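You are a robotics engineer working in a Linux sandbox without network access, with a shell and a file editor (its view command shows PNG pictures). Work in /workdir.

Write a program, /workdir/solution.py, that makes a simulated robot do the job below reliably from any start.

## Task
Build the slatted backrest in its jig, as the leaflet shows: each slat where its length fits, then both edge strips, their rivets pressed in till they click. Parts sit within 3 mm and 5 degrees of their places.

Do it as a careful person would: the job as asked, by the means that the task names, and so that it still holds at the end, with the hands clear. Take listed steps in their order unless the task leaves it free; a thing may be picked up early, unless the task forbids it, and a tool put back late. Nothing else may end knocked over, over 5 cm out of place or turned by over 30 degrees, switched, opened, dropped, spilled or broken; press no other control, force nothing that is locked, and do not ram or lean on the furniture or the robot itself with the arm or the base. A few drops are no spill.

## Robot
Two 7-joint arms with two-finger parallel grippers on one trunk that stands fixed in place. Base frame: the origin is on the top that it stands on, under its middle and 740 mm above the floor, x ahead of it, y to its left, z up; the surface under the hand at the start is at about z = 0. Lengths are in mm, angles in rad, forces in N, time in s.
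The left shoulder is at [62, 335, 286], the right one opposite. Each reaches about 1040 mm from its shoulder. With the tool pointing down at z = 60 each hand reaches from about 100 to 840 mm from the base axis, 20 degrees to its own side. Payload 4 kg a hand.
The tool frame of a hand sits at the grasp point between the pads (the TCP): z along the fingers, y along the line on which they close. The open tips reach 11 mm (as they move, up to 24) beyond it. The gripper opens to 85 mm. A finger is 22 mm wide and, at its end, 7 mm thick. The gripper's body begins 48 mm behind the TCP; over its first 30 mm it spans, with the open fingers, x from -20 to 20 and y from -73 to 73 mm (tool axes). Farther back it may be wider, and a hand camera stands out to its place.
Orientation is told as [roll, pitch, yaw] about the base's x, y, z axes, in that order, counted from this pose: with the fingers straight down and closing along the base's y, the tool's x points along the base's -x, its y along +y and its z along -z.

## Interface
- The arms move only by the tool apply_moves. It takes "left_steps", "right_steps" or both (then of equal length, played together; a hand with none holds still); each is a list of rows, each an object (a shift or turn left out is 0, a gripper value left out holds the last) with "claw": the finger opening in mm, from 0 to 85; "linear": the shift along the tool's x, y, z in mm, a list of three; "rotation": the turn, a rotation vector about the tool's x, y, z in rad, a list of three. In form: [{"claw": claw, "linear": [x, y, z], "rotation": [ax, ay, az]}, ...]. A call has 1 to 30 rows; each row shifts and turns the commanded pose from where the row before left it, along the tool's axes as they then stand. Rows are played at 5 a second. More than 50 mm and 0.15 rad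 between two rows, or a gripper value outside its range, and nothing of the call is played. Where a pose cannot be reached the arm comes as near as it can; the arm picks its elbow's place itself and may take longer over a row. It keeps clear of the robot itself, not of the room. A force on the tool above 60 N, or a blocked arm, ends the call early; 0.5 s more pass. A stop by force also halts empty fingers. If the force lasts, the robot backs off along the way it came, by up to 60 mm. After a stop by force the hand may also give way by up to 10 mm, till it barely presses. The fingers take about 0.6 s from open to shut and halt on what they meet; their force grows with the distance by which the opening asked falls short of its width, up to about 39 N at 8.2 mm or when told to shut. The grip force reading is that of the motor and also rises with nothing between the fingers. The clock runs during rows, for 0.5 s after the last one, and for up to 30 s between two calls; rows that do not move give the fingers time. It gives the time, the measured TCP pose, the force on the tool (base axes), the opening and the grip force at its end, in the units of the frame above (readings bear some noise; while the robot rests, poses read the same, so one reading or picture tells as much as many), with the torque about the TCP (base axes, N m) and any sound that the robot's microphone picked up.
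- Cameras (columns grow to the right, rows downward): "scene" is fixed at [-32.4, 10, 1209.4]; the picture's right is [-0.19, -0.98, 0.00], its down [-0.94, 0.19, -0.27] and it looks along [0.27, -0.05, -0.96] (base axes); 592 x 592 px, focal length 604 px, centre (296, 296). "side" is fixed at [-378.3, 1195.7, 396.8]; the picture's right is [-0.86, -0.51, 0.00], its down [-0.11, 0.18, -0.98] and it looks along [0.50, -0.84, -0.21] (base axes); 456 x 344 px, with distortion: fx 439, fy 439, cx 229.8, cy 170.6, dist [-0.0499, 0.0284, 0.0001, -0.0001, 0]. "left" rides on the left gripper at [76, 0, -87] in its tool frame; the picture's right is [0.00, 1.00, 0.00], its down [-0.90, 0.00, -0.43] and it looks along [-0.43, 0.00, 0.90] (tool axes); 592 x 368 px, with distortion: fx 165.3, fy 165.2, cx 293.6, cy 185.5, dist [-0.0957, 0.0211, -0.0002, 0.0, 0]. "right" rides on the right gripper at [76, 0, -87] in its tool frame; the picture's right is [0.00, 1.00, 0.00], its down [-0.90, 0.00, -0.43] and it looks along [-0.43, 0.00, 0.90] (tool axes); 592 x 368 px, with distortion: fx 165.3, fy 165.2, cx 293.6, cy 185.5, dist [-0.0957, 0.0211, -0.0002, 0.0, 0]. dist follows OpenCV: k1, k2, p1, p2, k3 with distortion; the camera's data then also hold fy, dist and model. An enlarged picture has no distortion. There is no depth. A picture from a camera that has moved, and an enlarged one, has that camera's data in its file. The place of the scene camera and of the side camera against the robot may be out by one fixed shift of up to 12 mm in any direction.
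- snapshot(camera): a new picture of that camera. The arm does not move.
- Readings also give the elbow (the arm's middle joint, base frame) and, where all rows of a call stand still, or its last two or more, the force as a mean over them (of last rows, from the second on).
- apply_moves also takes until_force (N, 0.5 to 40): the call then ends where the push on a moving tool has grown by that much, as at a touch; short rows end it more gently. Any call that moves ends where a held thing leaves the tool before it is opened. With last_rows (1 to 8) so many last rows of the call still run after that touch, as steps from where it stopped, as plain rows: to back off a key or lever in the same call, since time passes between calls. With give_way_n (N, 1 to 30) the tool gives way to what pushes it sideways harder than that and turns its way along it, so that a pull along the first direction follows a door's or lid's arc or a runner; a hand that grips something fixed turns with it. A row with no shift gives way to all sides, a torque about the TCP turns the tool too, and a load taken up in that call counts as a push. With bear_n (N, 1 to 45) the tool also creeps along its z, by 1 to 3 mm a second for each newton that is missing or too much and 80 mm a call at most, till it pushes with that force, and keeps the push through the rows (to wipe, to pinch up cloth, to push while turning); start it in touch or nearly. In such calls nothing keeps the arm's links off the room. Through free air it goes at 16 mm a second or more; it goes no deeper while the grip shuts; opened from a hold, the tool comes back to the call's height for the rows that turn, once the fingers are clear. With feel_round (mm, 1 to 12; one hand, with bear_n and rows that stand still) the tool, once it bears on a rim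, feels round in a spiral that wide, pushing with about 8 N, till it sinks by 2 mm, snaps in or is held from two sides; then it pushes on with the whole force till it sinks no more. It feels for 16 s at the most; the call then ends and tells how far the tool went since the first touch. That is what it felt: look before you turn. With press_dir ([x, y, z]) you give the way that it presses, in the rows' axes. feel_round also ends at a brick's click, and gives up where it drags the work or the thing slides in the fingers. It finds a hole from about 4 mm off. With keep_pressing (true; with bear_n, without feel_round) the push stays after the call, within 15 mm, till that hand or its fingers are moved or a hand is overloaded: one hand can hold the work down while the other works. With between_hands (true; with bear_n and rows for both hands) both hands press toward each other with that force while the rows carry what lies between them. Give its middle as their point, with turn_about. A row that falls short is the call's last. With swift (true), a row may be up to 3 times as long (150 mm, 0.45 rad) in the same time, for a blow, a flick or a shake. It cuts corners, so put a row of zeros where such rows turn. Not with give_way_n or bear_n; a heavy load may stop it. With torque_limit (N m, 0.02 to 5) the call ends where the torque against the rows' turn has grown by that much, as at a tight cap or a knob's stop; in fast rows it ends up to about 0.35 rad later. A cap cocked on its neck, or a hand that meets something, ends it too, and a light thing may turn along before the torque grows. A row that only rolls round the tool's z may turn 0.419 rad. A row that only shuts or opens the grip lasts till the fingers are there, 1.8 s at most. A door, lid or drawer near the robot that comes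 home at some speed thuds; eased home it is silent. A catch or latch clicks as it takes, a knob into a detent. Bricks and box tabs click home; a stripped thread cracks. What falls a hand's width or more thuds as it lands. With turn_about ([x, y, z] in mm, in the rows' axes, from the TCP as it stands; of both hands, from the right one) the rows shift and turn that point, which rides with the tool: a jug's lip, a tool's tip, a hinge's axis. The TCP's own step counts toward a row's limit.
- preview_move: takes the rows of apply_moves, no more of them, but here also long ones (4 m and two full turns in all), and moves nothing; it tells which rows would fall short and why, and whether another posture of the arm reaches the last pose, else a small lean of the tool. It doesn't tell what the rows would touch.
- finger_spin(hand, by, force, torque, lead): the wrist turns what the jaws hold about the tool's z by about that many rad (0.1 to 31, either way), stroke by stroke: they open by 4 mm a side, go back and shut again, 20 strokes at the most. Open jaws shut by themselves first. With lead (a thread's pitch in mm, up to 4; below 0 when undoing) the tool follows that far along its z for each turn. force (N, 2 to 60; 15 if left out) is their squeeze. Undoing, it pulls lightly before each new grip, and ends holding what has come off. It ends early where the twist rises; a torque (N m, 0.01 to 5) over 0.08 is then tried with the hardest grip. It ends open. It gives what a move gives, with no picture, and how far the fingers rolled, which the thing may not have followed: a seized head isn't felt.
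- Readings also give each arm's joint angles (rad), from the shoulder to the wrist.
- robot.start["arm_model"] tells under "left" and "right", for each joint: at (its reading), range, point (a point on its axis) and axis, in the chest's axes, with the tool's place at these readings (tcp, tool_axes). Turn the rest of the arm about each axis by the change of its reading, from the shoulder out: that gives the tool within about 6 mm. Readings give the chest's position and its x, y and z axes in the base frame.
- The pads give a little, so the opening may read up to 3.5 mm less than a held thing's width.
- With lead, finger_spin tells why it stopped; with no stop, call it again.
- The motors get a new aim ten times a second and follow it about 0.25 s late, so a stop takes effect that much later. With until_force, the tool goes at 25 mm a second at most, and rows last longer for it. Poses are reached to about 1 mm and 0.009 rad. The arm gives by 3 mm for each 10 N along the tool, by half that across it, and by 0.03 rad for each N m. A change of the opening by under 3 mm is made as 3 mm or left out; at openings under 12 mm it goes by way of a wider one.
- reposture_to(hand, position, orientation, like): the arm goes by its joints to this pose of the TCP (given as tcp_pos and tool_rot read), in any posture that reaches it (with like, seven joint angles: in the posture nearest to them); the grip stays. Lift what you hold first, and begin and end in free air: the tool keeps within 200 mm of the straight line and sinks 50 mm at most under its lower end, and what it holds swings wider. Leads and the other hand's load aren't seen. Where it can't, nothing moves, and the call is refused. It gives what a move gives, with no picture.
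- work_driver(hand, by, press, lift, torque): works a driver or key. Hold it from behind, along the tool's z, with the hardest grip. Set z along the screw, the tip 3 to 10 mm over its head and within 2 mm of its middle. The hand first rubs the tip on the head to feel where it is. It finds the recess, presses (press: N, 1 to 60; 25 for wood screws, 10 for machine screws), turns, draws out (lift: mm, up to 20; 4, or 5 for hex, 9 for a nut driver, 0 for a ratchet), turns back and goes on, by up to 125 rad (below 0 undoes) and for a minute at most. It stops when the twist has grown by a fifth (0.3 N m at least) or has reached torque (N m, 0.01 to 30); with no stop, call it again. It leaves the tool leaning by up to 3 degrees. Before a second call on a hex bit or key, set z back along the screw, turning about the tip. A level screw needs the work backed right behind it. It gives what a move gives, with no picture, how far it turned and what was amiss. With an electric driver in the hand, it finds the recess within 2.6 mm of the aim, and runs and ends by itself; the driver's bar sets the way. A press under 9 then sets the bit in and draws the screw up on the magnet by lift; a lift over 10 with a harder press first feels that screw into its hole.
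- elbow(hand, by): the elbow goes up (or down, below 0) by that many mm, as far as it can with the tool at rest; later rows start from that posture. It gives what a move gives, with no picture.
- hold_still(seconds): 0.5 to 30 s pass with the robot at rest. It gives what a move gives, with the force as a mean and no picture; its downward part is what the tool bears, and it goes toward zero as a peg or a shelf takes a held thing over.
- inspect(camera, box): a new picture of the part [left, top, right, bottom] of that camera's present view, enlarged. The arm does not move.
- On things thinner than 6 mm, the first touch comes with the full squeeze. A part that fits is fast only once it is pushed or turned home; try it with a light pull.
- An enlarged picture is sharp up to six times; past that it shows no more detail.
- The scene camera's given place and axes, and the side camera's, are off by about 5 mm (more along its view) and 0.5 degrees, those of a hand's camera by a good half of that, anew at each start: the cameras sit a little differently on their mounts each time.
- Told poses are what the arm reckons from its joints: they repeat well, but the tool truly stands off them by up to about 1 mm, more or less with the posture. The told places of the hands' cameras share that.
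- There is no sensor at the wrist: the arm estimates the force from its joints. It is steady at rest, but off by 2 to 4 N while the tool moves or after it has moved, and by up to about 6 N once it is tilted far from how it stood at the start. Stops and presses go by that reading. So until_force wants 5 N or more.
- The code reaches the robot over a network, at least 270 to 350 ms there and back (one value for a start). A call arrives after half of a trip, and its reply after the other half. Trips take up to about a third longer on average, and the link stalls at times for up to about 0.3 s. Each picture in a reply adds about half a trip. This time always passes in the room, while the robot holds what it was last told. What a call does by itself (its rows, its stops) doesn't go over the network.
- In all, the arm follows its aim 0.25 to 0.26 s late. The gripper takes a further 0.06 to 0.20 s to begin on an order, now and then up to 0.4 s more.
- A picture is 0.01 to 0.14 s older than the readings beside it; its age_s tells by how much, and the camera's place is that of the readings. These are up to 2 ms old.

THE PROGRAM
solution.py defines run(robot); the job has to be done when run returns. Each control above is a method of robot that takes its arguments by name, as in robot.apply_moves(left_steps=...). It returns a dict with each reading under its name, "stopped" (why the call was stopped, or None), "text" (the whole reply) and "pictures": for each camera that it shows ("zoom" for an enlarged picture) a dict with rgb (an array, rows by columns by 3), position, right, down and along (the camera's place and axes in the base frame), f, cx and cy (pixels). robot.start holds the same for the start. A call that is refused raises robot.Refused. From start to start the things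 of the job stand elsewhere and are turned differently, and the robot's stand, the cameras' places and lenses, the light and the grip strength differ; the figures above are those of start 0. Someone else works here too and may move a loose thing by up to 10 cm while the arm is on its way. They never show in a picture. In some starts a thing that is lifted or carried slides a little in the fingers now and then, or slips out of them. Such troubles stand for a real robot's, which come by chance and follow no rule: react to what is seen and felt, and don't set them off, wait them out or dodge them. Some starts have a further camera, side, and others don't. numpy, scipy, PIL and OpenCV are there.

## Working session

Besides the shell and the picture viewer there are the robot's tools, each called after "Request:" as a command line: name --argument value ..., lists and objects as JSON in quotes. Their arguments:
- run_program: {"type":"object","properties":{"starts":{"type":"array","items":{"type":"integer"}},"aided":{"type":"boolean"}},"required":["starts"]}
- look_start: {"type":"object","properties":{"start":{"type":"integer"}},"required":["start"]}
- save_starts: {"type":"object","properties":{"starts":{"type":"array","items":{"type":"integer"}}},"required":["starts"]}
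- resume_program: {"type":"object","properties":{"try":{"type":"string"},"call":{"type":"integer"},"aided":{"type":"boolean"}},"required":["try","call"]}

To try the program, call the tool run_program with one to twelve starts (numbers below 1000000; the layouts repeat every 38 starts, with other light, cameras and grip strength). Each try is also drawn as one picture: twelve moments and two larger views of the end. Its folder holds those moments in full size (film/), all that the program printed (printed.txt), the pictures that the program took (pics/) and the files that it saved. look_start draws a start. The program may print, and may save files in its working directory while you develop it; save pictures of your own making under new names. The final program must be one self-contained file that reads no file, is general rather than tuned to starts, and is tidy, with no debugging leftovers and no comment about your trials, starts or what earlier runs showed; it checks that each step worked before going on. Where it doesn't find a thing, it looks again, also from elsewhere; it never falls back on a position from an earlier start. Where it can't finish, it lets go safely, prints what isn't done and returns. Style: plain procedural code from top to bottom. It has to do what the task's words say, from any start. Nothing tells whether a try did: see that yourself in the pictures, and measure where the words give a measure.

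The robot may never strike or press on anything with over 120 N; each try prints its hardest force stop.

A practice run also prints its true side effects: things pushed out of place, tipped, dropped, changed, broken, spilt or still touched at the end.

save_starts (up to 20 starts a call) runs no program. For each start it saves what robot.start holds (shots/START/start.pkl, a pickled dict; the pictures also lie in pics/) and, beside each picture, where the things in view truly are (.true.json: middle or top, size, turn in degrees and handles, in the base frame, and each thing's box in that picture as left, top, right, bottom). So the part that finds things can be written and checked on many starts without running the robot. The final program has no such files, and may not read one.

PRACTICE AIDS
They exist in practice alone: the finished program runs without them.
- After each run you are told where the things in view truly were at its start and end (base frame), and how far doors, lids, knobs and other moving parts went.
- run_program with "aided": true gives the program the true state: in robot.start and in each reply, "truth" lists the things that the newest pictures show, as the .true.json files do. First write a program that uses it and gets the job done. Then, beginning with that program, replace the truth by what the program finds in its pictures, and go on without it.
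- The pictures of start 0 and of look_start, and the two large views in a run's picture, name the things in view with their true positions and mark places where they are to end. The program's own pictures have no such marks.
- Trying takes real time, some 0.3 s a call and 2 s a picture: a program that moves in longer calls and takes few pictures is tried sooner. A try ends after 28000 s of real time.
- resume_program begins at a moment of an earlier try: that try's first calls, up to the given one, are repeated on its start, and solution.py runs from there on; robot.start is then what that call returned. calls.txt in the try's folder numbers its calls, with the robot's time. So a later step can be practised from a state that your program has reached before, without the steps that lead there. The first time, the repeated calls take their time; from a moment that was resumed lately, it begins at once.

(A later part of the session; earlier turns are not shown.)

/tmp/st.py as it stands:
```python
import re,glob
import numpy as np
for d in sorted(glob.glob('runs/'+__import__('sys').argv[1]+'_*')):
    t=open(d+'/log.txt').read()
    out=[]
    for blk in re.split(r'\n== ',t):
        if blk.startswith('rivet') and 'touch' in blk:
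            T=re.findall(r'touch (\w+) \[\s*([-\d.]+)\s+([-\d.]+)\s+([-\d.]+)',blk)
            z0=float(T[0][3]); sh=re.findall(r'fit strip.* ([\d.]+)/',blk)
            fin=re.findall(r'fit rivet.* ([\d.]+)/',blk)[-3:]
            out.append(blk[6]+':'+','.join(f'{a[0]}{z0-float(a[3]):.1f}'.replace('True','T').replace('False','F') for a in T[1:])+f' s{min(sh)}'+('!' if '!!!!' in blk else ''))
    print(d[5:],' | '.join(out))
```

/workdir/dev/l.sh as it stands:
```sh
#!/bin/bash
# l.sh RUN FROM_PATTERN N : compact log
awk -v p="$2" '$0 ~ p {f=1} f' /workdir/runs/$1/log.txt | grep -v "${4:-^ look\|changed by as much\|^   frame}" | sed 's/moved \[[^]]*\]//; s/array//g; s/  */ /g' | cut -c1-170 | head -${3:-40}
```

Request:
run_program --starts '[63,64,66,67,68,69,70,71,72,74,75,78]'

```text
start 63: the program ran to its end; ended at 1379 s after 772 calls; force stops 0; side effects: none; picture: runs/046_start63/film.png
truly, at the start (base frame, mm): back slat middle [409.0, 208.0, 14.0], turned -1.0 degrees; back slat middle [367.0, 259.0, 14.0], turned -2.0 degrees; back slat middle [332.0, 315.0, 14.0], turned 3.0 degrees; back slat middle [365.0, 358.0, 14.0], turned 1.0 degrees; back slat middle [358.0, -288.0, 14.0], turned -5.0 degrees; back slat middle [356.0, -340.0, 14.0], turned 0.0 degrees; back slat middle [318.0, -382.0, 14.0], turned -3.0 degrees; edge strip middle [321.0, 419.0, 4.0], turned -96.0 degrees; edge strip middle [330.0, -430.0, 4.0], turned -88.0 degrees; push rivet middle [159.0, -336.0, 8.0], turned 20.0 degrees; push rivet middle [344.0, -473.0, 8.0], turned -72.0 degrees; push rivet middle [146.0, -112.0, 8.0], turned 150.0 degrees; push rivet middle [108.0, -266.0, 8.0], turned -156.0 degrees; backrest frame middle [361.0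, -15.0, 19.0], turned -90.0 degrees; leaflet middle [662.0, -36.0, 133.0], turned -88.0 degrees
truly, at the end (base frame, mm): back slat middle [362.0, -15.0, 30.0], turned -90.0 degrees; back slat middle [278.0, -15.0, 30.0], turned -90.0 degrees; back slat middle [418.0, -15.0, 30.0], turned 90.0 degrees; back slat middle [334.0, -15.0, 30.0], turned 90.0 degrees; back slat middle [446.0, -14.0, 30.0], turned -90.0 degrees; back slat middle [306.0, -15.0, 30.0], turned -90.0 degrees; back slat middle [390.0, -14.0, 30.0], turned -90.0 degrees; edge strip middle [361.0, 110.0, 28.0], turned -100.0 degrees; edge strip middle [362.0, -140.0, 28.0], turned -80.0 degrees; push rivet middle [251.0, -159.0, 28.0], turned 133.0 degrees; push rivet middle [473.0, 91.0, 28.0], turned -41.0 degrees; push rivet middle [473.0, -121.0, 28.0], turned -82.0 degrees; push rivet middle [251.0, 129.0, 28.0], turned -155.0 degrees; backrest frame middle [362.0, -15.0, 19.0], turned -90.0 degrees; arm pad middle [326.0, 520.0, 14.0], turned -90.0 degrees; cross screwdriver middle [500.0, 627.0, 101.0], turned -90.0 degrees
truly, parts that move: electric cross screwdriver shaft turns from 0 (shut) to 360 (open) degrees: 0 at the start, 0 to 0 on the way, 0 at the end
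The backrest is built.
events strip 2: does not lie where it was seen; strip 2: does not lie in its seat; rivet 1: does not lie where it was seen; rivet 1: does not lie where it was seen; rivet 1: does not lie where it was seen; rivet 1: does not lie where it was seen; rivet 1: the rivet does not stand in its; rivet 2: no hand gets a grip on the part; rivet 4: does not lie where it was seen; rivet 4: does not lie where it was seen clicks 4 1628 s real 127 cpu

start 64: the program ran to its end; ended at 1257 s after 704 calls; force stops 0; side effects: none; picture: runs/046_start64/film.png
truly, at the start (base frame, mm): back slat middle [332.0, 205.0, 14.0], turned 2.0 degrees; back slat middle [327.0, 262.0, 14.0], turned 3.0 degrees; back slat middle [406.0, 325.0, 14.0], turned -1.0 degrees; back slat middle [421.0, 369.0, 14.0], turned 2.0 degrees; back slat middle [351.0, -291.0, 14.0], turned 0.0 degrees; back slat middle [355.0, -339.0, 14.0], turned 0.0 degrees; back slat middle [363.0, -389.0, 14.0], turned -2.0 degrees; edge strip middle [216.0, 442.0, 4.0], turned 96.0 degrees; edge strip middle [223.0, -445.0, 4.0], turned 96.0 degrees; push rivet middle [434.0, -245.0, 8.0], turned -150.0 degrees; push rivet middle [143.0, -187.0, 8.0], turned -179.0 degrees; push rivet middle [183.0, -16.0, 8.0], turned 134.0 degrees; push rivet middle [341.0, -221.0, 8.0], turned -124.0 degrees; backrest frame middle [361.0, -15.0, 19.0], turned -90.0 degrees; leaflet middle [656.0, -67.0, 133.0], turned -88.0 degrees
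truly, at the end (base frame, mm): back slat middle [362.0, -16.0, 30.0], turned 90.0 degrees; back slat middle [278.0, -16.0, 30.0], turned 90.0 degrees; back slat middle [418.0, -15.0, 30.0], turned -90.0 degrees; back slat middle [334.0, -16.0, 30.0], turned 90.0 degrees; back slat middle [446.0, -15.0, 30.0], turned -90.0 degrees; back slat middle [306.0, -16.0, 30.0], turned -90.0 degrees; back slat middle [390.0, -15.0, 30.0], turned -90.0 degrees; edge strip middle [362.0, 109.0, 28.0], turned 80.0 degrees; edge strip middle [362.0, -140.0, 28.0], turned 100.0 degrees; push rivet middle [473.0, -122.0, 28.0], turned 71.0 degrees; push rivet middle [473.0, 91.0, 28.0], turned -65.0 degrees; push rivet middle [251.0, 129.0, 28.0], turned 171.0 degrees; push rivet middle [251.0, -159.0, 28.0], turned 76.0 degrees; backrest frame middle [362.0, -15.0, 19.0], turned -90.0 degrees; arm pad middle [326.0, 520.0, 14.0], turned -90.0 degrees; cross screwdriver middle [500.0, 627.0, 101.0], turned -90.0 degrees
The backrest is built.
events slat 3: does not lie where it was seen; strip 2: does not lie in its seat; rivet 1: does not lie where it was seen; rivet 2: does not lie where it was seen clicks 4 1602 s real 99 cpu

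start 66: the program ran to its end; ended at 1162 s after 655 calls; force stops 0; side effects: none; picture: runs/046_start66/film.png
truly, at the start (base frame, mm): back slat middle [265.0, 217.0, 14.0], turned 0.0 degrees; back slat middle [340.0, 260.0, 14.0], turned -2.0 degrees; back slat middle [303.0, 336.0, 14.0], turned 5.0 degrees; back slat middle [247.0, 384.0, 14.0], turned 1.0 degrees; back slat middle [372.0, -316.0, 14.0], turned -4.0 degrees; back slat middle [395.0, -528.0, 14.0], turned -165.0 degrees; back slat middle [289.0, -386.0, 14.0], turned 172.0 degrees; edge strip middle [346.0, 457.0, 4.0], turned -89.0 degrees; edge strip middle [434.0, -442.0, 4.0], turned -90.0 degrees; push rivet middle [186.0, -222.0, 8.0], turned 100.0 degrees; push rivet middle [228.0, -240.0, 6.0], turned 116.0 degrees; push rivet middle [324.0, -268.0, 8.0], turned -43.0 degrees; push rivet middle [515.0, -221.0, 8.0], turned 31.0 degrees; leaflet middle [661.0, -108.0, 133.0], turned -91.0 degrees; backrest frame middle [361.0, -15.0, 19.0], turned -90.0 degrees
truly, at the end (base frame, mm): back slat middle [362.0, -15.0, 30.0], turned 90.0 degrees; back slat middle [278.0, -14.0, 30.0], turned -90.0 degrees; back slat middle [418.0, -15.0, 30.0], turned 90.0 degrees; back slat middle [334.0, -15.0, 30.0], turned 90.0 degrees; back slat middle [446.0, -15.0, 30.0], turned -90.0 degrees; back slat middle [306.0, -14.0, 30.0], turned -90.0 degrees; back slat middle [390.0, -14.0, 30.0], turned 90.0 degrees; edge strip middle [362.0, 111.0, 28.0], turned -100.0 degrees; edge strip middle [361.0, -140.0, 28.0], turned -80.0 degrees; push rivet middle [473.0, 92.0, 28.0], turned -57.0 degrees; push rivet middle [251.0, 129.0, 28.0], turned -157.0 degrees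; push rivet middle [251.0, -158.0, 28.0], turned 127.0 degrees; push rivet middle [473.0, -121.0, 28.0], turned 52.0 degrees; backrest frame middle [362.0, -15.0, 19.0], turned -90.0 degrees; arm pad middle [326.0, 520.0, 14.0], turned -90.0 degrees; cross screwdriver middle [500.0, 627.0, 101.0], turned -90.0 degrees
truly, parts that move: way bar (green end pushed in: it drives in; red: o slides from -5 (shut) to 5 (open) mm: 5 at the start, 5 to 5 on the way, 5 at the end
The backrest is built.
events rivet 2: turned in the fingers clicks 4 1442 s real 76 cpu

start 67: the program ran to its end; ended at 1355 s after 776 calls; force stops 0; side effects: none; picture: runs/046_start67/film.png
truly, at the start (base frame, mm): back slat middle [341.0, 205.0, 14.0], turned 1.0 degrees; back slat middle [485.0, 261.0, 14.0], turned 174.0 degrees; back slat middle [256.0, 320.0, 14.0], turned 3.0 degrees; back slat middle [287.0, 379.0, 14.0], turned -2.0 degrees; back slat middle [312.0, -286.0, 14.0], turned -5.0 degrees; back slat middle [334.0, -342.0, 14.0], turned 0.0 degrees; back slat middle [359.0, -395.0, 14.0], turned -1.0 degrees; edge strip middle [315.0, 443.0, 4.0], turned -85.0 degrees; edge strip middle [211.0, -465.0, 4.0], turned -86.0 degrees; push rivet middle [192.0, 108.0, 8.0], turned -160.0 degrees; push rivet middle [179.0, 37.0, 8.0], turned 168.0 degrees; push rivet middle [134.0, -209.0, 8.0], turned 155.0 degrees; push rivet middle [462.0, -531.0, 8.0], turned -88.0 degrees; backrest frame middle [361.0, -15.0, 19.0], turned -90.0 degrees; leaflet middle [659.0, -56.0, 133.0], turned -90.0 degrees; arm pad middle [326.0, 520.0, 14.0], turned -90.0 degrees
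truly, at the end (base frame, mm): back slat middle [362.0, -16.0, 30.0], turned 90.0 degrees; back slat middle [278.0, -16.0, 30.0], turned 90.0 degrees; back slat middle [418.0, -16.0, 30.0], turned 90.0 degrees; back slat middle [334.0, -16.0, 30.0], turned -90.0 degrees; back slat middle [446.0, -16.0, 30.0], turned -90.0 degrees; back slat middle [306.0, -15.0, 30.0], turned -90.0 degrees; back slat middle [390.0, -15.0, 30.0], turned -90.0 degrees; edge strip middle [362.0, 109.0, 28.0], turned -100.0 degrees; edge strip middle [362.0, -141.0, 28.0], turned -80.0 degrees; push rivet middle [250.0, -159.0, 28.0], turned 176.0 degrees; push rivet middle [472.0, -122.0, 28.0], turned 67.0 degrees; push rivet middle [473.0, 90.0, 28.0], turned -57.0 degrees; push rivet middle [251.0, 128.0, 28.0], turned -100.0 degrees; backrest frame middle [362.0, -16.0, 19.0], turned -90.0 degrees; arm pad middle [326.0, 520.0, 14.0], turned -90.0 degrees; cross screwdriver middle [500.0, 627.0, 101.0], turned -90.0 degrees
truly, parts that move: way bar (green end pushed in: it drives in; red: o slides from -5 (shut) to 5 (open) mm: 5 at the start, 5 to 5 on the way, 5 at the end
The backrest is built.
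events rivet 4: the rivet does not go into the  clicks 4 1976 s real 76 cpu

start 68: the program ran to its end; ended at 1202 s after 648 calls; force stops 0; side effects: none; picture: runs/046_start68/film.png
truly, at the start (base frame, mm): back slat middle [312.0, 157.0, 14.0], turned 4.0 degrees; back slat middle [346.0, 212.0, 14.0], turned 3.0 degrees; back slat middle [349.0, 262.0, 14.0], turned 2.0 degrees; back slat middle [424.0, 330.0, 14.0], turned -6.0 degrees; back slat middle [320.0, -337.0, 14.0], turned 176.0 degrees; back slat middle [388.0, -386.0, 14.0], turned 2.0 degrees; back slat middle [317.0, -435.0, 14.0], turned 2.0 degrees; edge strip middle [313.0, 409.0, 4.0], turned -90.0 degrees; edge strip middle [336.0, -569.0, 4.0], turned -40.0 degrees; push rivet middle [498.0, -305.0, 8.0], turned -132.0 degrees; push rivet middle [167.0, -100.0, 8.0], turned -137.0 degrees; push rivet middle [379.0, -262.0, 6.0], turned 101.0 degrees; push rivet middle [441.0, -271.0, 8.0], turned -77.0 degrees; leaflet middle [666.0, -47.0, 133.0], turned -89.0 degrees; backrest frame middle [361.0, -65.0, 19.0], turned -90.0 degrees
truly, at the end (base frame, mm): back slat middle [362.0, -66.0, 30.0], turned 90.0 degrees; back slat middle [278.0, -66.0, 30.0], turned -90.0 degrees; back slat middle [418.0, -65.0, 30.0], turned 90.0 degrees; back slat middle [334.0, -66.0, 30.0], turned -90.0 degrees; back slat middle [446.0, -65.0, 30.0], turned 90.0 degrees; back slat middle [306.0, -66.0, 30.0], turned 90.0 degrees; back slat middle [390.0, -66.0, 30.0], turned 90.0 degrees; edge strip middle [361.0, 59.0, 28.0], turned 80.0 degrees; edge strip middle [361.0, -191.0, 28.0], turned -80.0 degrees; push rivet middle [250.0, 78.0, 28.0], turned -136.0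 degrees; push rivet middle [472.0, 41.0, 28.0], turned -87.0 degrees; push rivet middle [251.0, -210.0, 28.0], turned -174.0 degrees; push rivet middle [473.0, -172.0, 28.0], turned 69.0 degrees; backrest frame middle [362.0, -66.0, 19.0], turned -90.0 degrees; arm pad middle [326.0, 470.0, 14.0], turned -90.0 degrees; leaflet middle [666.0, -47.0, 133.0], turned -89.0 degrees
truly, parts that move: way bar (green end pushed in: it drives in; red: o slides from -5 (shut) to 5 (open) mm: 5 at the start, 5 to 5 on the way, 5 at the end
The backrest is built.
events  clicks 4 1477 s real 84 cpu

start 69: the program ran to its end; ended at 1191 s after 680 calls; force stops 0; side effects: none; picture: runs/046_start69/film.png
truly, at the start (base frame, mm): back slat middle [381.0, 205.0, 14.0], turned -2.0 degrees; back slat middle [241.0, 248.0, 14.0], turned 1.0 degrees; back slat middle [343.0, 310.0, 14.0], turned 3.0 degrees; back slat middle [298.0, 359.0, 14.0], turned -1.0 degrees; back slat middle [356.0, -290.0, 14.0], turned 0.0 degrees; back slat middle [335.0, -336.0, 14.0], turned -1.0 degrees; back slat middle [321.0, -494.0, 14.0], turned -174.0 degrees; edge strip middle [390.0, 417.0, 4.0], turned -83.0 degrees; edge strip middle [341.0, -440.0, 4.0], turned -90.0 degrees; push rivet middle [110.0, -158.0, 8.0], turned 128.0 degrees; push rivet middle [205.0, -114.0, 10.0], turned 173.0 degrees; push rivet middle [297.0, -213.0, 8.0], turned -54.0 degrees; push rivet middle [321.0, -385.0, 8.0], turned 15.0 degrees; leaflet middle [642.0, -17.0, 133.0], turned -86.0 degrees; backrest frame middle [361.0, -15.0, 19.0], turned -90.0 degrees
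truly, at the end (base frame, mm): back slat middle [362.0, -15.0, 30.0], turned -90.0 degrees; back slat middle [278.0, -15.0, 30.0], turned 90.0 degrees; back slat middle [418.0, -15.0, 30.0], turned 90.0 degrees; back slat middle [334.0, -15.0, 30.0], turned -90.0 degrees; back slat middle [446.0, -15.0, 30.0], turned 90.0 degrees; back slat middle [306.0, -15.0, 30.0], turned -90.0 degrees; back slat middle [390.0, -15.0, 30.0], turned -90.0 degrees; edge strip middle [362.0, 110.0, 28.0], turned -100.0 degrees; edge strip middle [362.0, -140.0, 28.0], turned -80.0 degrees; push rivet middle [251.0, 129.0, 28.0], turned 171.0 degrees; push rivet middle [473.0, -121.0, 28.0], turned -29.0 degrees; push rivet middle [251.0, -159.0, 28.0], turned 173.0 degrees; backrest frame middle [362.0, -15.0, 19.0], turned -90.0 degrees; arm pad middle [326.0, 520.0, 14.0], turned -90.0 degrees; cross screwdriver middle [500.0, 628.0, 101.0], turned -90.0 degrees; pad plate middle [356.0, 605.0, 6.0], turned -90.0 degrees
The backrest is built.
events slat 1: slipped; strip 2: slipped; rivet 1: the rivet does not stand in its clicks 4 1480 s real 94 cpu

start 70: the program ran to its end; ended at 1204 s after 651 calls; force stops 0; side effects: none; picture: runs/046_start70/film.png
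truly, at the start (base frame, mm): back slat middle [343.0, 202.0, 14.0], turned -1.0 degrees; back slat middle [401.0, 257.0, 14.0], turned 3.0 degrees; back slat middle [246.0, 317.0, 14.0], turned 5.0 degrees; back slat middle [367.0, 364.0, 14.0], turned 1.0 degrees; back slat middle [406.0, -255.0, 14.0], turned -169.0 degrees; back slat middle [356.0, -327.0, 14.0], turned -1.0 degrees; back slat middle [265.0, -516.0, 14.0], turned -166.0 degrees; edge strip middle [226.0, 423.0, 4.0], turned -87.0 degrees; edge strip middle [369.0, -435.0, 4.0], turned 89.0 degrees; push rivet middle [153.0, 90.0, 8.0], turned 153.0 degrees; push rivet middle [295.0, -377.0, 8.0], turned -44.0 degrees; push rivet middle [155.0, -5.0, 8.0], turned 121.0 degrees; push rivet middle [111.0, -122.0, 8.0], turned -170.0 degrees; backrest frame middle [361.0, -15.0, 19.0], turned -90.0 degrees; leaflet middle [665.0, -52.0, 133.0], turned -88.0 degrees; cross screwdriver middle [500.0, 627.0, 101.0], turned -90.0 degrees
truly, at the end (base frame, mm): back slat middle [362.0, -15.0, 30.0], turned -90.0 degrees; back slat middle [278.0, -15.0, 30.0], turned -90.0 degrees; back slat middle [418.0, -15.0, 30.0], turned 90.0 degrees; back slat middle [334.0, -15.0, 30.0], turned 90.0 degrees; back slat middle [445.0, -15.0, 30.0], turned -90.0 degrees; back slat middle [306.0, -15.0, 30.0], turned -90.0 degrees; back slat middle [390.0, -15.0, 30.0], turned -90.0 degrees; edge strip middle [361.0, 110.0, 28.0], turned -100.0 degrees; edge strip middle [362.0, -140.0, 28.0], turned 100.0 degrees; push rivet middle [251.0, 129.0, 28.0], turned -118.0 degrees; push rivet middle [473.0, -121.0, 28.0], turned 72.0 degrees; push rivet middle [251.0, -159.0, 28.0], turned 156.0 degrees; push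 rivet middle [473.0, 91.0, 28.0], turned -43.0 degrees; backrest frame middle [362.0, -15.0, 19.0], turned -90.0 degrees; arm pad middle [326.0, 520.0, 14.0], turned -90.0 degrees; cross screwdriver middle [500.0, 627.0, 101.0], turned -90.0 degrees
The backrest is built.
events slat 7: does not lie where it was seen; strip 1: slipped; strip 2: does not lie in its seat; rivet 1: does not lie where it was seen; rivet 3: slipped clicks 4 1460 s real 74 cpu

start 71: the program ran to its end; ended at 1340 s after 781 calls; force stops 0; side effects: none; picture: runs/046_start71/film.png
truly, at the start (base frame, mm): back slat middle [395.0, 106.0, 14.0], turned 2.0 degrees; back slat middle [356.0, 160.0, 14.0], turned 0.0 degrees; back slat middle [312.0, 347.0, 14.0], turned -180.0 degrees; back slat middle [241.0, 256.0, 14.0], turned -173.0 degrees; back slat middle [359.0, -385.0, 14.0], turned 4.0 degrees; back slat middle [344.0, -433.0, 14.0], turned -1.0 degrees; back slat middle [461.0, -501.0, 14.0], turned 13.0 degrees; edge strip middle [341.0, 310.0, 4.0], turned -90.0 degrees; edge strip middle [395.0, -580.0, 4.0], turned -83.0 degrees; push rivet middle [206.0, -203.0, 10.0], turned -160.0 degrees; push rivet middle [418.0, -677.0, 8.0], turned 28.0 degrees; push rivet middle [204.0, -252.0, 10.0], turned 170.0 degrees; push rivet middle [380.0, -310.0, 8.0], turned 47.0 degrees; leaflet middle [639.0, -215.0, 133.0], turned -98.0 degrees; backrest frame middle [361.0, -115.0, 19.0], turned -90.0 degrees
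truly, at the end (base frame, mm): back slat middle [362.0, -116.0, 30.0], turned -90.0 degrees; back slat middle [277.0, -115.0, 30.0], turned -90.0 degrees; back slat middle [418.0, -115.0, 30.0], turned -90.0 degrees; back slat middle [334.0, -116.0, 30.0], turned -90.0 degrees; back slat middle [446.0, -115.0, 30.0], turned 90.0 degrees; back slat middle [306.0, -115.0, 30.0], turned -90.0 degrees; back slat middle [390.0, -115.0, 30.0], turned 90.0 degrees; edge strip middle [361.0, 10.0, 28.0], turned -100.0 degrees; edge strip middle [362.0, -241.0, 28.0], turned -80.0 degrees; push rivet middle [251.0, -259.0, 28.0], turned 89.0 degrees; push rivet middle [250.0, 28.0, 28.0], turned -158.0 degrees; push rivet middle [472.0, -9.0, 28.0], turned -63.0 degrees; push rivet middle [473.0, -221.0, 28.0], turned 29.0 degrees; backrest frame middle [362.0, -115.0, 19.0], turned -90.0 degrees; arm pad middle [326.0, 420.0, 14.0], turned -90.0 degrees
The backrest is built.
events slat 1: does not lie where it was seen clicks 4 1694 s real 87 cpu

start 72: the program ran to its end; ended at 1267 s after 774 calls; force stops 0; side effects: none; picture: runs/046_start72/film.png
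truly, at the start (base frame, mm): back slat middle [362.0, 204.0, 14.0], turned -2.0 degrees; back slat middle [332.0, 260.0, 14.0], turned -5.0 degrees; back slat middle [356.0, 310.0, 14.0], turned 0.0 degrees; back slat middle [444.0, 351.0, 14.0], turned -3.0 degrees; back slat middle [323.0, -291.0, 14.0], turned 1.0 degrees; back slat middle [336.0, -333.0, 14.0], turned 2.0 degrees; back slat middle [325.0, -426.0, 14.0], turned -172.0 degrees; edge strip middle [361.0, 440.0, 4.0], turned 101.0 degrees; edge strip middle [429.0, -558.0, 4.0], turned -85.0 degrees; push rivet middle [186.0, -239.0, 8.0], turned -158.0 degrees; push rivet middle [130.0, -76.0, 8.0], turned -172.0 degrees; push rivet middle [467.0, -250.0, 8.0], turned -5.0 degrees; push rivet middle [355.0, -218.0, 8.0], turned -111.0 degrees; leaflet middle [658.0, 62.0, 133.0], turned -90.0 degrees; backrest frame middle [361.0, -15.0, 19.0], turned -90.0 degrees
truly, at the end (base frame, mm): back slat middle [362.0, -14.0, 30.0], turned -90.0 degrees; back slat middle [278.0, -14.0, 30.0], turned -90.0 degrees; back slat middle [418.0, -15.0, 30.0], turned 90.0 degrees; back slat middle [334.0, -15.0, 30.0], turned -90.0 degrees; back slat middle [446.0, -15.0, 30.0], turned 90.0 degrees; back slat middle [306.0, -15.0, 30.0], turned 90.0 degrees; back slat middle [390.0, -14.0, 30.0], turned -90.0 degrees; edge strip middle [362.0, 110.0, 28.0], turned 80.0 degrees; edge strip middle [362.0, -140.0, 28.0], turned -80.0 degrees; push rivet middle [473.0, 91.0, 28.0], turned -35.0 degrees; push rivet middle [251.0, 129.0, 28.0], turned -169.0 degrees; push rivet middle [251.0, -159.0, 28.0], turned 138.0 degrees; push rivet middle [473.0, -121.0, 28.0], turned 82.0 degrees; backrest frame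 middle [362.0, -15.0, 19.0], turned -90.0 degrees; arm pad middle [326.0, 520.0, 14.0], turned -90.0 degrees; cross screwdriver middle [500.0, 627.0, 101.0], turned -90.0 degrees
The backrest is built.
events rivet 1: does not lie where it was seen; rivet 2: does not lie where it was seen clicks 4 1690 s real 85 cpu

start 74: the program ran to its end; ended at 1254 s after 692 calls; force stops 0; side effects: none; picture: runs/046_start74/film.png
truly, at the start (base frame, mm): back slat middle [332.0, 206.0, 14.0], turned -1.0 degrees; back slat middle [351.0, 258.0, 14.0], turned 1.0 degrees; back slat middle [356.0, 310.0, 14.0], turned 0.0 degrees; back slat middle [302.0, 348.0, 14.0], turned 0.0 degrees; back slat middle [374.0, -283.0, 14.0], turned -1.0 degrees; back slat middle [384.0, -327.0, 14.0], turned 0.0 degrees; back slat middle [430.0, -412.0, 14.0], turned 162.0 degrees; edge strip middle [252.0, 444.0, 4.0], turned -84.0 degrees; edge strip middle [271.0, -522.0, 4.0], turned 102.0 degrees; push rivet middle [404.0, -214.0, 8.0], turned -134.0 degrees; push rivet middle [346.0, -211.0, 8.0], turned 27.0 degrees; push rivet middle [203.0, -366.0, 8.0], turned 170.0 degrees; push rivet middle [163.0, -197.0, 8.0], turned -149.0 degrees; leaflet middle [632.0, -17.0, 133.0], turned -93.0 degrees; backrest frame middle [361.0, -15.0, 19.0], turned -90.0 degrees
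truly, at the end (base frame, mm): back slat middle [362.0, -15.0, 30.0], turned -90.0 degrees; back slat middle [278.0, -15.0, 30.0], turned -90.0 degrees; back slat middle [418.0, -15.0, 30.0], turned 90.0 degrees; back slat middle [334.0, -14.0, 30.0], turned -90.0 degrees; back slat middle [446.0, -14.0, 30.0], turned -90.0 degrees; back slat middle [306.0, -15.0, 30.0], turned 90.0 degrees; back slat middle [390.0, -14.0, 30.0], turned 90.0 degrees; edge strip middle [362.0, 111.0, 28.0], turned 80.0 degrees; edge strip middle [361.0, -140.0, 28.0], turned 100.0 degrees; push rivet middle [473.0, -121.0, 28.0], turned 117.0 degrees; push rivet middle [251.0, 129.0, 28.0], turned -149.0 degrees; push rivet middle [251.0, -158.0, 28.0], turned 159.0 degrees; push rivet middle [473.0, 91.0, 28.0], turned -66.0 degrees; backrest frame middle [362.0, -15.0, 19.0], turned -90.0 degrees; arm pad middle [326.0, 520.0, 14.0], turned -90.0 degrees; cross screwdriver middle [500.0, 627.0, 101.0], turned -90.0 degrees
The backrest is built.
events strip 2: does not lie where it was seen clicks 4 1565 s real 100 cpu

start 75: the program ran to its end; ended at 1319 s after 704 calls; force stops 0; side effects: none; picture: runs/046_start75/film.png
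truly, at the start (base frame, mm): back slat middle [385.0, 203.0, 14.0], turned 0.0 degrees; back slat middle [297.0, 248.0, 14.0], turned 0.0 degrees; back slat middle [275.0, 465.0, 14.0], turned 1.0 degrees; back slat middle [313.0, 354.0, 14.0], turned 175.0 degrees; back slat middle [356.0, -290.0, 14.0], turned 0.0 degrees; back slat middle [356.0, -340.0, 14.0], turned 0.0 degrees; back slat middle [365.0, -390.0, 14.0], turned -1.0 degrees; edge strip middle [341.0, 410.0, 4.0], turned -90.0 degrees; edge strip middle [216.0, -499.0, 4.0], turned -123.0 degrees; push rivet middle [134.0, -242.0, 8.0], turned -102.0 degrees; push rivet middle [531.0, -490.0, 8.0], turned -70.0 degrees; push rivet middle [233.0, -258.0, 8.0], turned -128.0 degrees; push rivet middle [574.0, -262.0, 8.0], turned -101.0 degrees; backrest frame middle [361.0, -15.0, 19.0], turned -90.0 degrees; leaflet middle [646.0, 4.0, 133.0], turned -91.0 degrees
truly, at the end (base frame, mm): back slat middle [362.0, -16.0, 30.0], turned -90.0 degrees; back slat middle [278.0, -15.0, 30.0], turned -90.0 degrees; back slat middle [418.0, -15.0, 30.0], turned 90.0 degrees; back slat middle [334.0, -16.0, 30.0], turned 90.0 degrees; back slat middle [446.0, -16.0, 30.0], turned 90.0 degrees; back slat middle [306.0, -16.0, 30.0], turned -90.0 degrees; back slat middle [390.0, -15.0, 30.0], turned -90.0 degrees; edge strip middle [362.0, 110.0, 28.0], turned -100.0 degrees; edge strip middle [361.0, -141.0, 28.0], turned -80.0 degrees; push rivet middle [473.0, 90.0, 28.0], turned 69.0 degrees; push rivet middle [251.0, 128.0, 28.0], turned -134.0 degrees; push rivet middle [250.0, -159.0, 28.0], turned 84.0 degrees; push rivet middle [473.0, -122.0, 28.0], turned 82.0 degrees; backrest frame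 middle [362.0, -16.0, 19.0], turned -90.0 degrees; arm pad middle [326.0, 520.0, 14.0], turned -90.0 degrees; cross screwdriver middle [500.0, 627.0, 101.0], turned -90.0 degrees
truly, parts that move: way bar (green end pushed in: it drives in; red: o slides from -5 (shut) to 5 (open) mm: 5 at the start, 5 to 5 on the way, 5 at the end
The backrest is built.
events  clicks 4 1604 s real 91 cpu

start 78: the program ran to its end; ended at 1169 s after 652 calls; force stops 0; side effects: none; picture: runs/046_start78/film.png
truly, at the start (base frame, mm): back slat middle [384.0, 206.0, 14.0], turned 0.0 degrees; back slat middle [328.0, 256.0, 14.0], turned 1.0 degrees; back slat middle [280.0, 300.0, 14.0], turned -1.0 degrees; back slat middle [354.0, 364.0, 14.0], turned 4.0 degrees; back slat middle [388.0, -292.0, 14.0], turned -180.0 degrees; back slat middle [356.0, -340.0, 14.0], turned 0.0 degrees; back slat middle [404.0, -401.0, 14.0], turned 171.0 degrees; edge strip middle [354.0, 435.0, 4.0], turned -81.0 degrees; edge strip middle [439.0, -534.0, 4.0], turned 107.0 degrees; push rivet middle [169.0, -21.0, 8.0], turned -151.0 degrees; push rivet middle [127.0, -82.0, 8.0], turned -115.0 degrees; push rivet middle [156.0, -204.0, 8.0], turned -114.0 degrees; push rivet middle [313.0, -214.0, 6.0], turned -91.0 degrees; backrest frame middle [361.0, -15.0, 19.0], turned -90.0 degrees; leaflet middle [648.0, -20.0, 133.0], turned -96.0 degrees
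truly, at the end (base frame, mm): back slat middle [362.0, -15.0, 30.0], turned -90.0 degrees; back slat middle [277.0, -15.0, 30.0], turned 90.0 degrees; back slat middle [418.0, -15.0, 30.0], turned -90.0 degrees; back slat middle [334.0, -15.0, 30.0], turned 90.0 degrees; back slat middle [446.0, -15.0, 30.0], turned -90.0 degrees; back slat middle [306.0, -15.0, 30.0], turned 90.0 degrees; back slat middle [390.0, -15.0, 30.0], turned 90.0 degrees; edge strip middle [361.0, 110.0, 28.0], turned -100.0 degrees; edge strip middle [362.0, -140.0, 28.0], turned 100.0 degrees; push rivet middle [250.0, 129.0, 28.0], turned -166.0 degrees; push rivet middle [472.0, 91.0, 28.0], turned -82.0 degrees; push rivet middle [251.0, -159.0, 28.0], turned 144.0 degrees; push rivet middle [473.0, -121.0, 28.0], turned 71.0 degrees; backrest frame middle [361.0, -15.0, 19.0], turned -90.0 degrees; arm pad middle [326.0, 520.0, 14.0], turned -90.0 degrees; cross screwdriver middle [500.0, 627.0, 101.0], turned -90.0 degrees
The backrest is built.
events slat 1: does not lie where it was seen; strip 2: does not lie in its seat; rivet 1: does not lie where it was seen; rivet 1: the rivet does not stand in its clicks 4 1494 s real 87 cpu
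```

View /workdir/runs/046_start69/film.png

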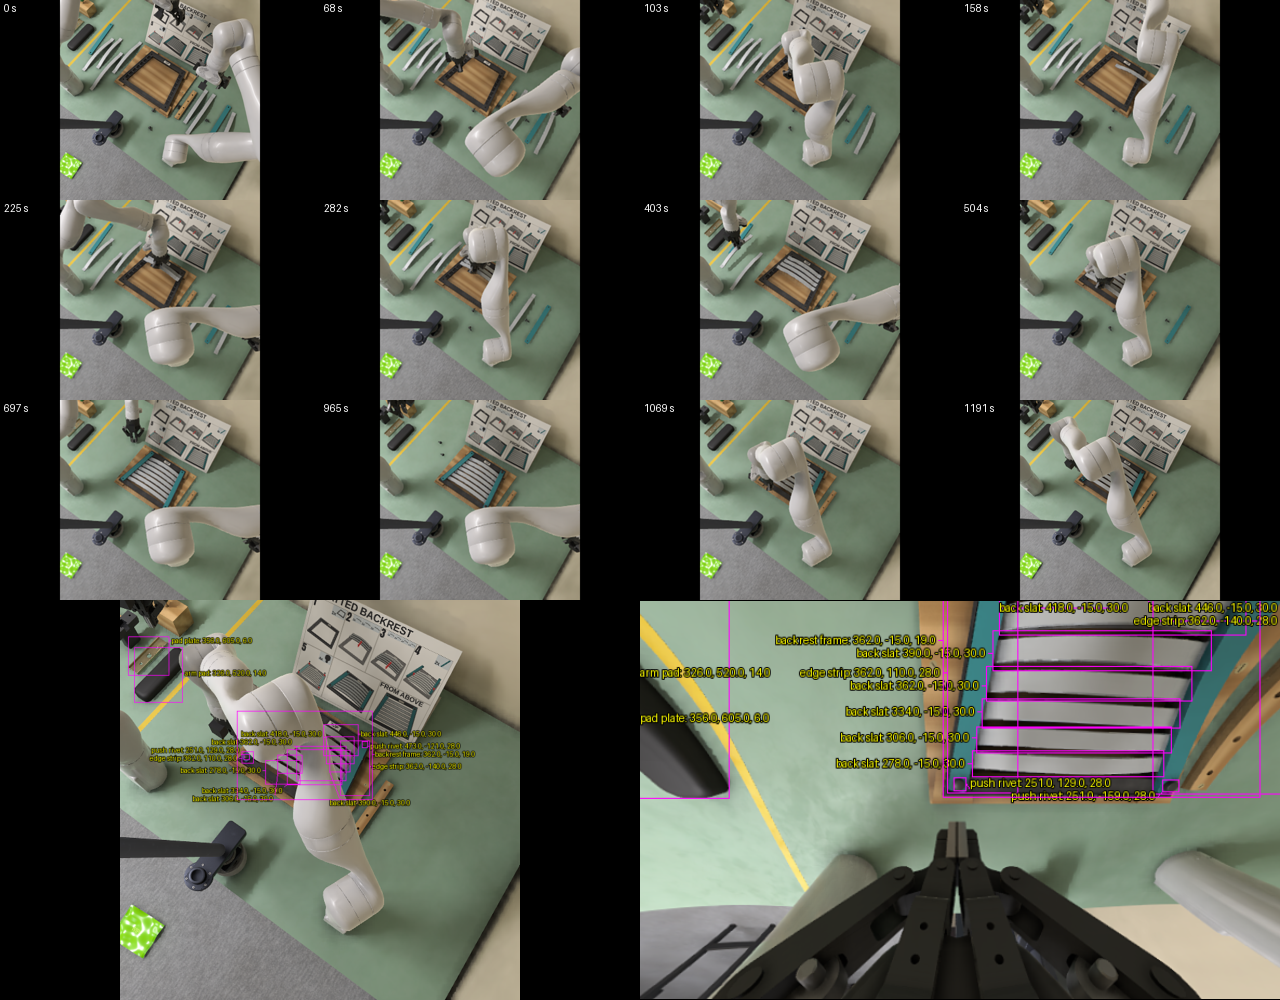

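```bash
cd /workdir; ls runs/046_start69 | grep -v pkl; sed -i "s#glob.glob('runs/042_\*')+glob.glob('runs/033_\*')#glob.glob('runs/'+__import__('sys').argv[1]+'_*')#" /tmp/st.py; python /tmp/st.py 046; dev/l.sh 046_start63 '== strip 2' 110 '^ look\|^  plan\|changed by\|bear\|^   frame\|^    fit\|misfit\|touch\|part s'
```

```text
calls.txt
film
film.png
log.txt
pics
printed.txt
room.png
solution.py
046_start63 1:F10.4 s0.75! | 2:F10.5 s0.91 | 3:F12.6 s0.87 | 4:T10.3 s0.95
046_start64 1:F11.9 s0.90 | 2:F11.5 s0.88 | 3:F11.3 s0.98 | 4:F11.8 s0.85
046_start66 1:F11.7 s0.84 | 2:F11.8 s0.80 | 3:T10.0 s0.94 | 4:F11.8 s0.90
046_start67 1:F11.6 s0.85 | 2:F11.9 s0.91 | 3:F10.8 s0.97 | 4:T2.8,T7.8,T7.9,T8.1,T8.6,T8.2,T8.2,T8.4,T8.0,T7.9,T8.8,T8.2,T8.1,T8.2,T8.9 s0.92! | 4:F11.5 s0.96
046_start68 1:F12.3 s0.86 | 2:F12.3 s0.85 | 3:F12.7 s0.98 | 4:F11.6 s0.93
046_start69 1:F11.6 s0.72! | 2:F12.1 s0.94 | 3:F11.0 s0.90 | 4:F11.8 s0.84
046_start70 1:F11.8 s0.87 | 2:F11.7 s0.91 | 3:F12.3 s0.94 | 4:T9.5 s0.95
046_start71 1:T8.2,T9.7 s0.85 | 2:F12.2 s0.81 | 3:T9.2 s0.93 | 4:F12.5 s0.95
046_start72 1:F12.1 s0.92 | 2:F11.6 s0.93 | 3:T8.4,T8.0,T8.3,T7.8,T8.3,F11.9 s0.88 | 4:F11.4 s0.88
046_start74 1:F11.3 s0.95 | 2:F11.8 s0.91 | 3:F13.4 s0.92 | 4:T10.7 s0.89
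046_start75 1:F10.9 s0.94 | 2:F11.4 s0.90 | 3:F10.2 s0.75 | 4:F11.3 s0.95
046_start78 1:T9.2 s0.75! | 2:F10.6 s0.95 | 3:F12.3 s0.96 | 4:F11.0 s0.87
== strip 2 pic 98 call 288 t 493.7
!! take Setback: the part does not lie where it was seen pic 100 t 499.6
!!!! strip 2 the part does not lie where it was seen pic 100 t 499.6
== strip 2 pic 100 call 292 t 499.6
 part rivet [520.15 744.84 6.95 155.24 0. 0. ] 0.29 0.0
 part rivet [233.46 690.64 6.95 1.98 0. 0. ] 0.47 0.0
 part rivet [353.11 99.63 32.62 0.16 0. 0. ] 0.35 0.0
 part rivet [335.2 104.33 32.62 179.87 0. 0. ] 0.35 0.0
 part rivet [412.13 89.64 32.62 0.83 0. 0. ] 0.35 0.0
 part rivet [440.03 85.47 32.62 1.17 0. 0. ] 0.38 0.0
 part rivet [ 143.21 -112.19 6.95 65.69 0. 0. ] 0.5 0.0
 part rivet [ 349.01 -470.52 6.95 168.38 0. 0. ] 0.5 0.0
 part rivet [ 161.02 -335.96 6.95 101.15 0. 0. ] 0.5 0.0
 part rivet [ 110.3 -264.95 6.95 150.44 0. 0. ] 0.5 0.0
took strip left cost 1.0/1.0 [319.28 331.06 28.14 -10.32 8.59 180. ] open 37 width 23.6 35.8 t 527.4
!!!! strip 2 the part does not lie in its seat pic 114 t 557.4
== strip 2 pic 114 call 337 t 559.5
examined strip [361.78 109.66 24.02 170.12 -0.08 -0.79] 0.95/0.81 cpu 0.9
reviewed []
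== rivet 1 pic 119 call 347 t 578.8
!! examine Setback: the part does not lie where it was seen pic 121 t 584.8
!!!! rivet 1 the part does not lie where it was seen pic 121 t 584.8
== rivet 1 pic 121 call 351 t 584.8
!! examine Setback: the part does not lie where it was seen pic 123 t 590.7
!!!! rivet 1 the part does not lie where it was seen pic 123 t 590.7
== rivet 1 pic 123 call 355 t 590.7
!! examine Setback: the part does not lie where it was seen pic 125 t 596.7
!!!! rivet 1 the part does not lie where it was seen pic 125 t 596.7
== rivet 1 pic 125 call 359 t 596.7
!! examine Setback: the part does not lie where it was seen pic 127 t 602.6
!!!! rivet 1 the part does not lie where it was seen pic 127 t 602.6
== rivet 1 pic 127 call 363 t 602.6
examined rivet [ 147.83 -106.35 7.87 -101.46 -2.36 0.18] 1.00/1.00 cpu 1.3
took rivet left cost 1.0/1.0 [ 147.94 -105.82 26.67 -101.46 0. -180. ] open 26 width 14.8 36.2 t 626.7
set down left cost 3.8/3.8 [435. 240. 27.2 0. 20.05 180. ] open 0 [428.53 239.78 9.06 -0.2 17.8 0.07] cpu 2.5 t 641.4
== rivet 1 pic 130 call 383 t 641.4
examined rivet [428.59 239.5 8.3 0.37 17.58 2.35] 1.00/1.00 cpu 1.1
took rivet right cost 1.2/1.5 [416.89 239.43 26.73 0.37 -32.42 180. ] open 26 width 14.4 36.0 t 669.9
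!!!! rivet 1 the rivet does not stand in its hole pic 137 t 696.8
== rivet 1 pic 137 call 417 t 696.8
examined rivet [ 472.85 -120.06 36.23 94.28 87.25 94.28] 1.00/1.00 cpu 1.0
== rivet 2 pic 139 call 421 t 703.3
examined rivet [ 103.08 -261.74 7.87 -47.32 -2.45 0.67] 0.99/1.00 cpu 1.3
 refused reposture_to it found no way there; nothing moved
 refused reposture_to it found no way there; nothing moved
 refused reposture_to it found no way there; nothing moved
 refused reposture_to it found no way there; nothing moved
 refused reposture_to it found no way there; nothing moved
 refused reposture_to it found no way there; nothing moved
!! travel Setback: no free route pic 144 t 744.6
 refused reposture_to it found no way there; nothing moved
 refused reposture_to it found no way there; nothing moved
 refused reposture_to it found no way there; nothing moved
 refused reposture_to it found no way there; nothing moved
 refused reposture_to it found no way there; nothing moved
 refused reposture_to it found no way there; nothing moved
!! travel Setback: no free route pic 144 t 750.2
 refused reposture_to it found no way there; nothing moved
 refused reposture_to it found no way there; nothing moved
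 refused reposture_to it found no way there; nothing moved
 refused reposture_to it found no way there; nothing moved
 refused reposture_to it found no way there; nothing moved
 refused reposture_to it found no way there; nothing moved
!! travel Setback: no free route pic 144 t 754.1
!! look Setback: no camera gets a view there pic 144 t 754.1
 refused reposture_to it found no way there; nothing moved
 refused reposture_to it found no way there; nothing moved
 refused reposture_to it found no way there; nothing moved
 refused reposture_to it found no way there; nothing moved
 refused reposture_to it found no way there; nothing moved
 refused reposture_to it found no way there; nothing moved
!! travel Setback: no free route pic 144 t 771.9
 refused reposture_to it found no way there; nothing moved
 refused reposture_to it found no way there; nothing moved
 refused reposture_to it found no way there; nothing moved
 refused reposture_to it found no way there; nothing moved
 refused reposture_to it found no way there; nothing moved
 refused reposture_to it found no way there; nothing moved
!! travel Setback: no free route pic 144 t 778.3
 refused reposture_to it found no way there; nothing moved
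 refused reposture_to it found no way there; nothing moved
 refused reposture_to it found no way there; nothing moved
 refused reposture_to it found no way there; nothing moved
 refused reposture_to it found no way there; nothing moved
 refused reposture_to it found no way there; nothing moved
!! travel Setback: no free route pic 144 t 785.4
!! look Setback: no camera gets a view there pic 144 t 785.4
gauged [ 107.68 -266.73 8.16] t 805.6
== rivet 2 pic 147 call 459 t 805.6
!!!! rivet 2 no hand gets a grip on the part pic 147 t 805.6
== rivet 2 pic 147 call 459 t 805.6
examined rivet [ 159.3 -329.7 7.83 -88.6 -1.64 0.19] 1.00/1.00 cpu 1.4
took rivet right cost 3.4/3.7 [ 166.54 -336.54 25.69 1.4 31.51 180. ] open 35 width 23.9 35.6 t 846.2
set down right cost 5.0/5.0 [ 465. -330. 25.83 0. -2.86 180. ] open 0 [ 469.67 -322.89 8.58 -90.71 -1.13 34.4 ] cpu 4.2 t 860.3
== rivet 2 pic 150 call 479 t 860.3
examined rivet [ 469.74 -322.47 7.97 -91.39 -4.63 -1.32] 0.97/1.00 cpu 1.0
took rivet right cost 1.0/1.0 [ 469.75 -321.92 26.75 -91.39 0. -180. ] open 26 width 14.8 35.7 t 880.6
set down right cost 3.4/3.8 [ 495. -270. 27.2 -30. 20.05 180. ] open 0 [ 489.56 -267.32 10.38 -30.11 15.49 -1.32] cpu 2.3 t 895.3
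== rivet 2 pic 153 call 497 t 895.3
examined rivet [ 490.93 -267.73 8.31 -30.28 17.9 -1.37] 1.00/1.00 cpu 1.1
took rivet left cost 1.1/1.2 [ 480.11 -261.42 26.29 -30.28 -40.1 180. ] open 26 width 14.4 36.2 t 920.1
== rivet 3 pic 160 call 525 t 947.6
examined rivet [ 351.16 -471.88 7.78 178.76 -0.57 0.04] 0.96/1.00 cpu 1.3
took rivet right cost 1.0/1.2 [ 351.71 -471.89 26.6 -1.24 0. 180. ] open 26 width 14.8 36.2 t 974.3
set down right cost 3.8/3.9 [ 405. -390. 27.07 90. -17.19 180. ] open 0 [ 404.64 -385.56 9.76 -89.78 16.62 0.21] cpu 2.3 t 990.9
== rivet 3 pic 163 call 546 t 990.9
examined rivet [ 404.74 -385.51 8.31 -89.82 17.33 0.2 ] 0.99/1.00 cpu 1.1
took rivet left cost 0.9/1.1 [ 404.7 -371.58 25.23 -89.82 -44.67 180. ] open 26 width 14.4 35.5 t 1017.4
== rivet 4 pic 170 call 575 t 1043.1
!! examine Setback: the part does not lie where it was seen pic 172 t 1066.5
```

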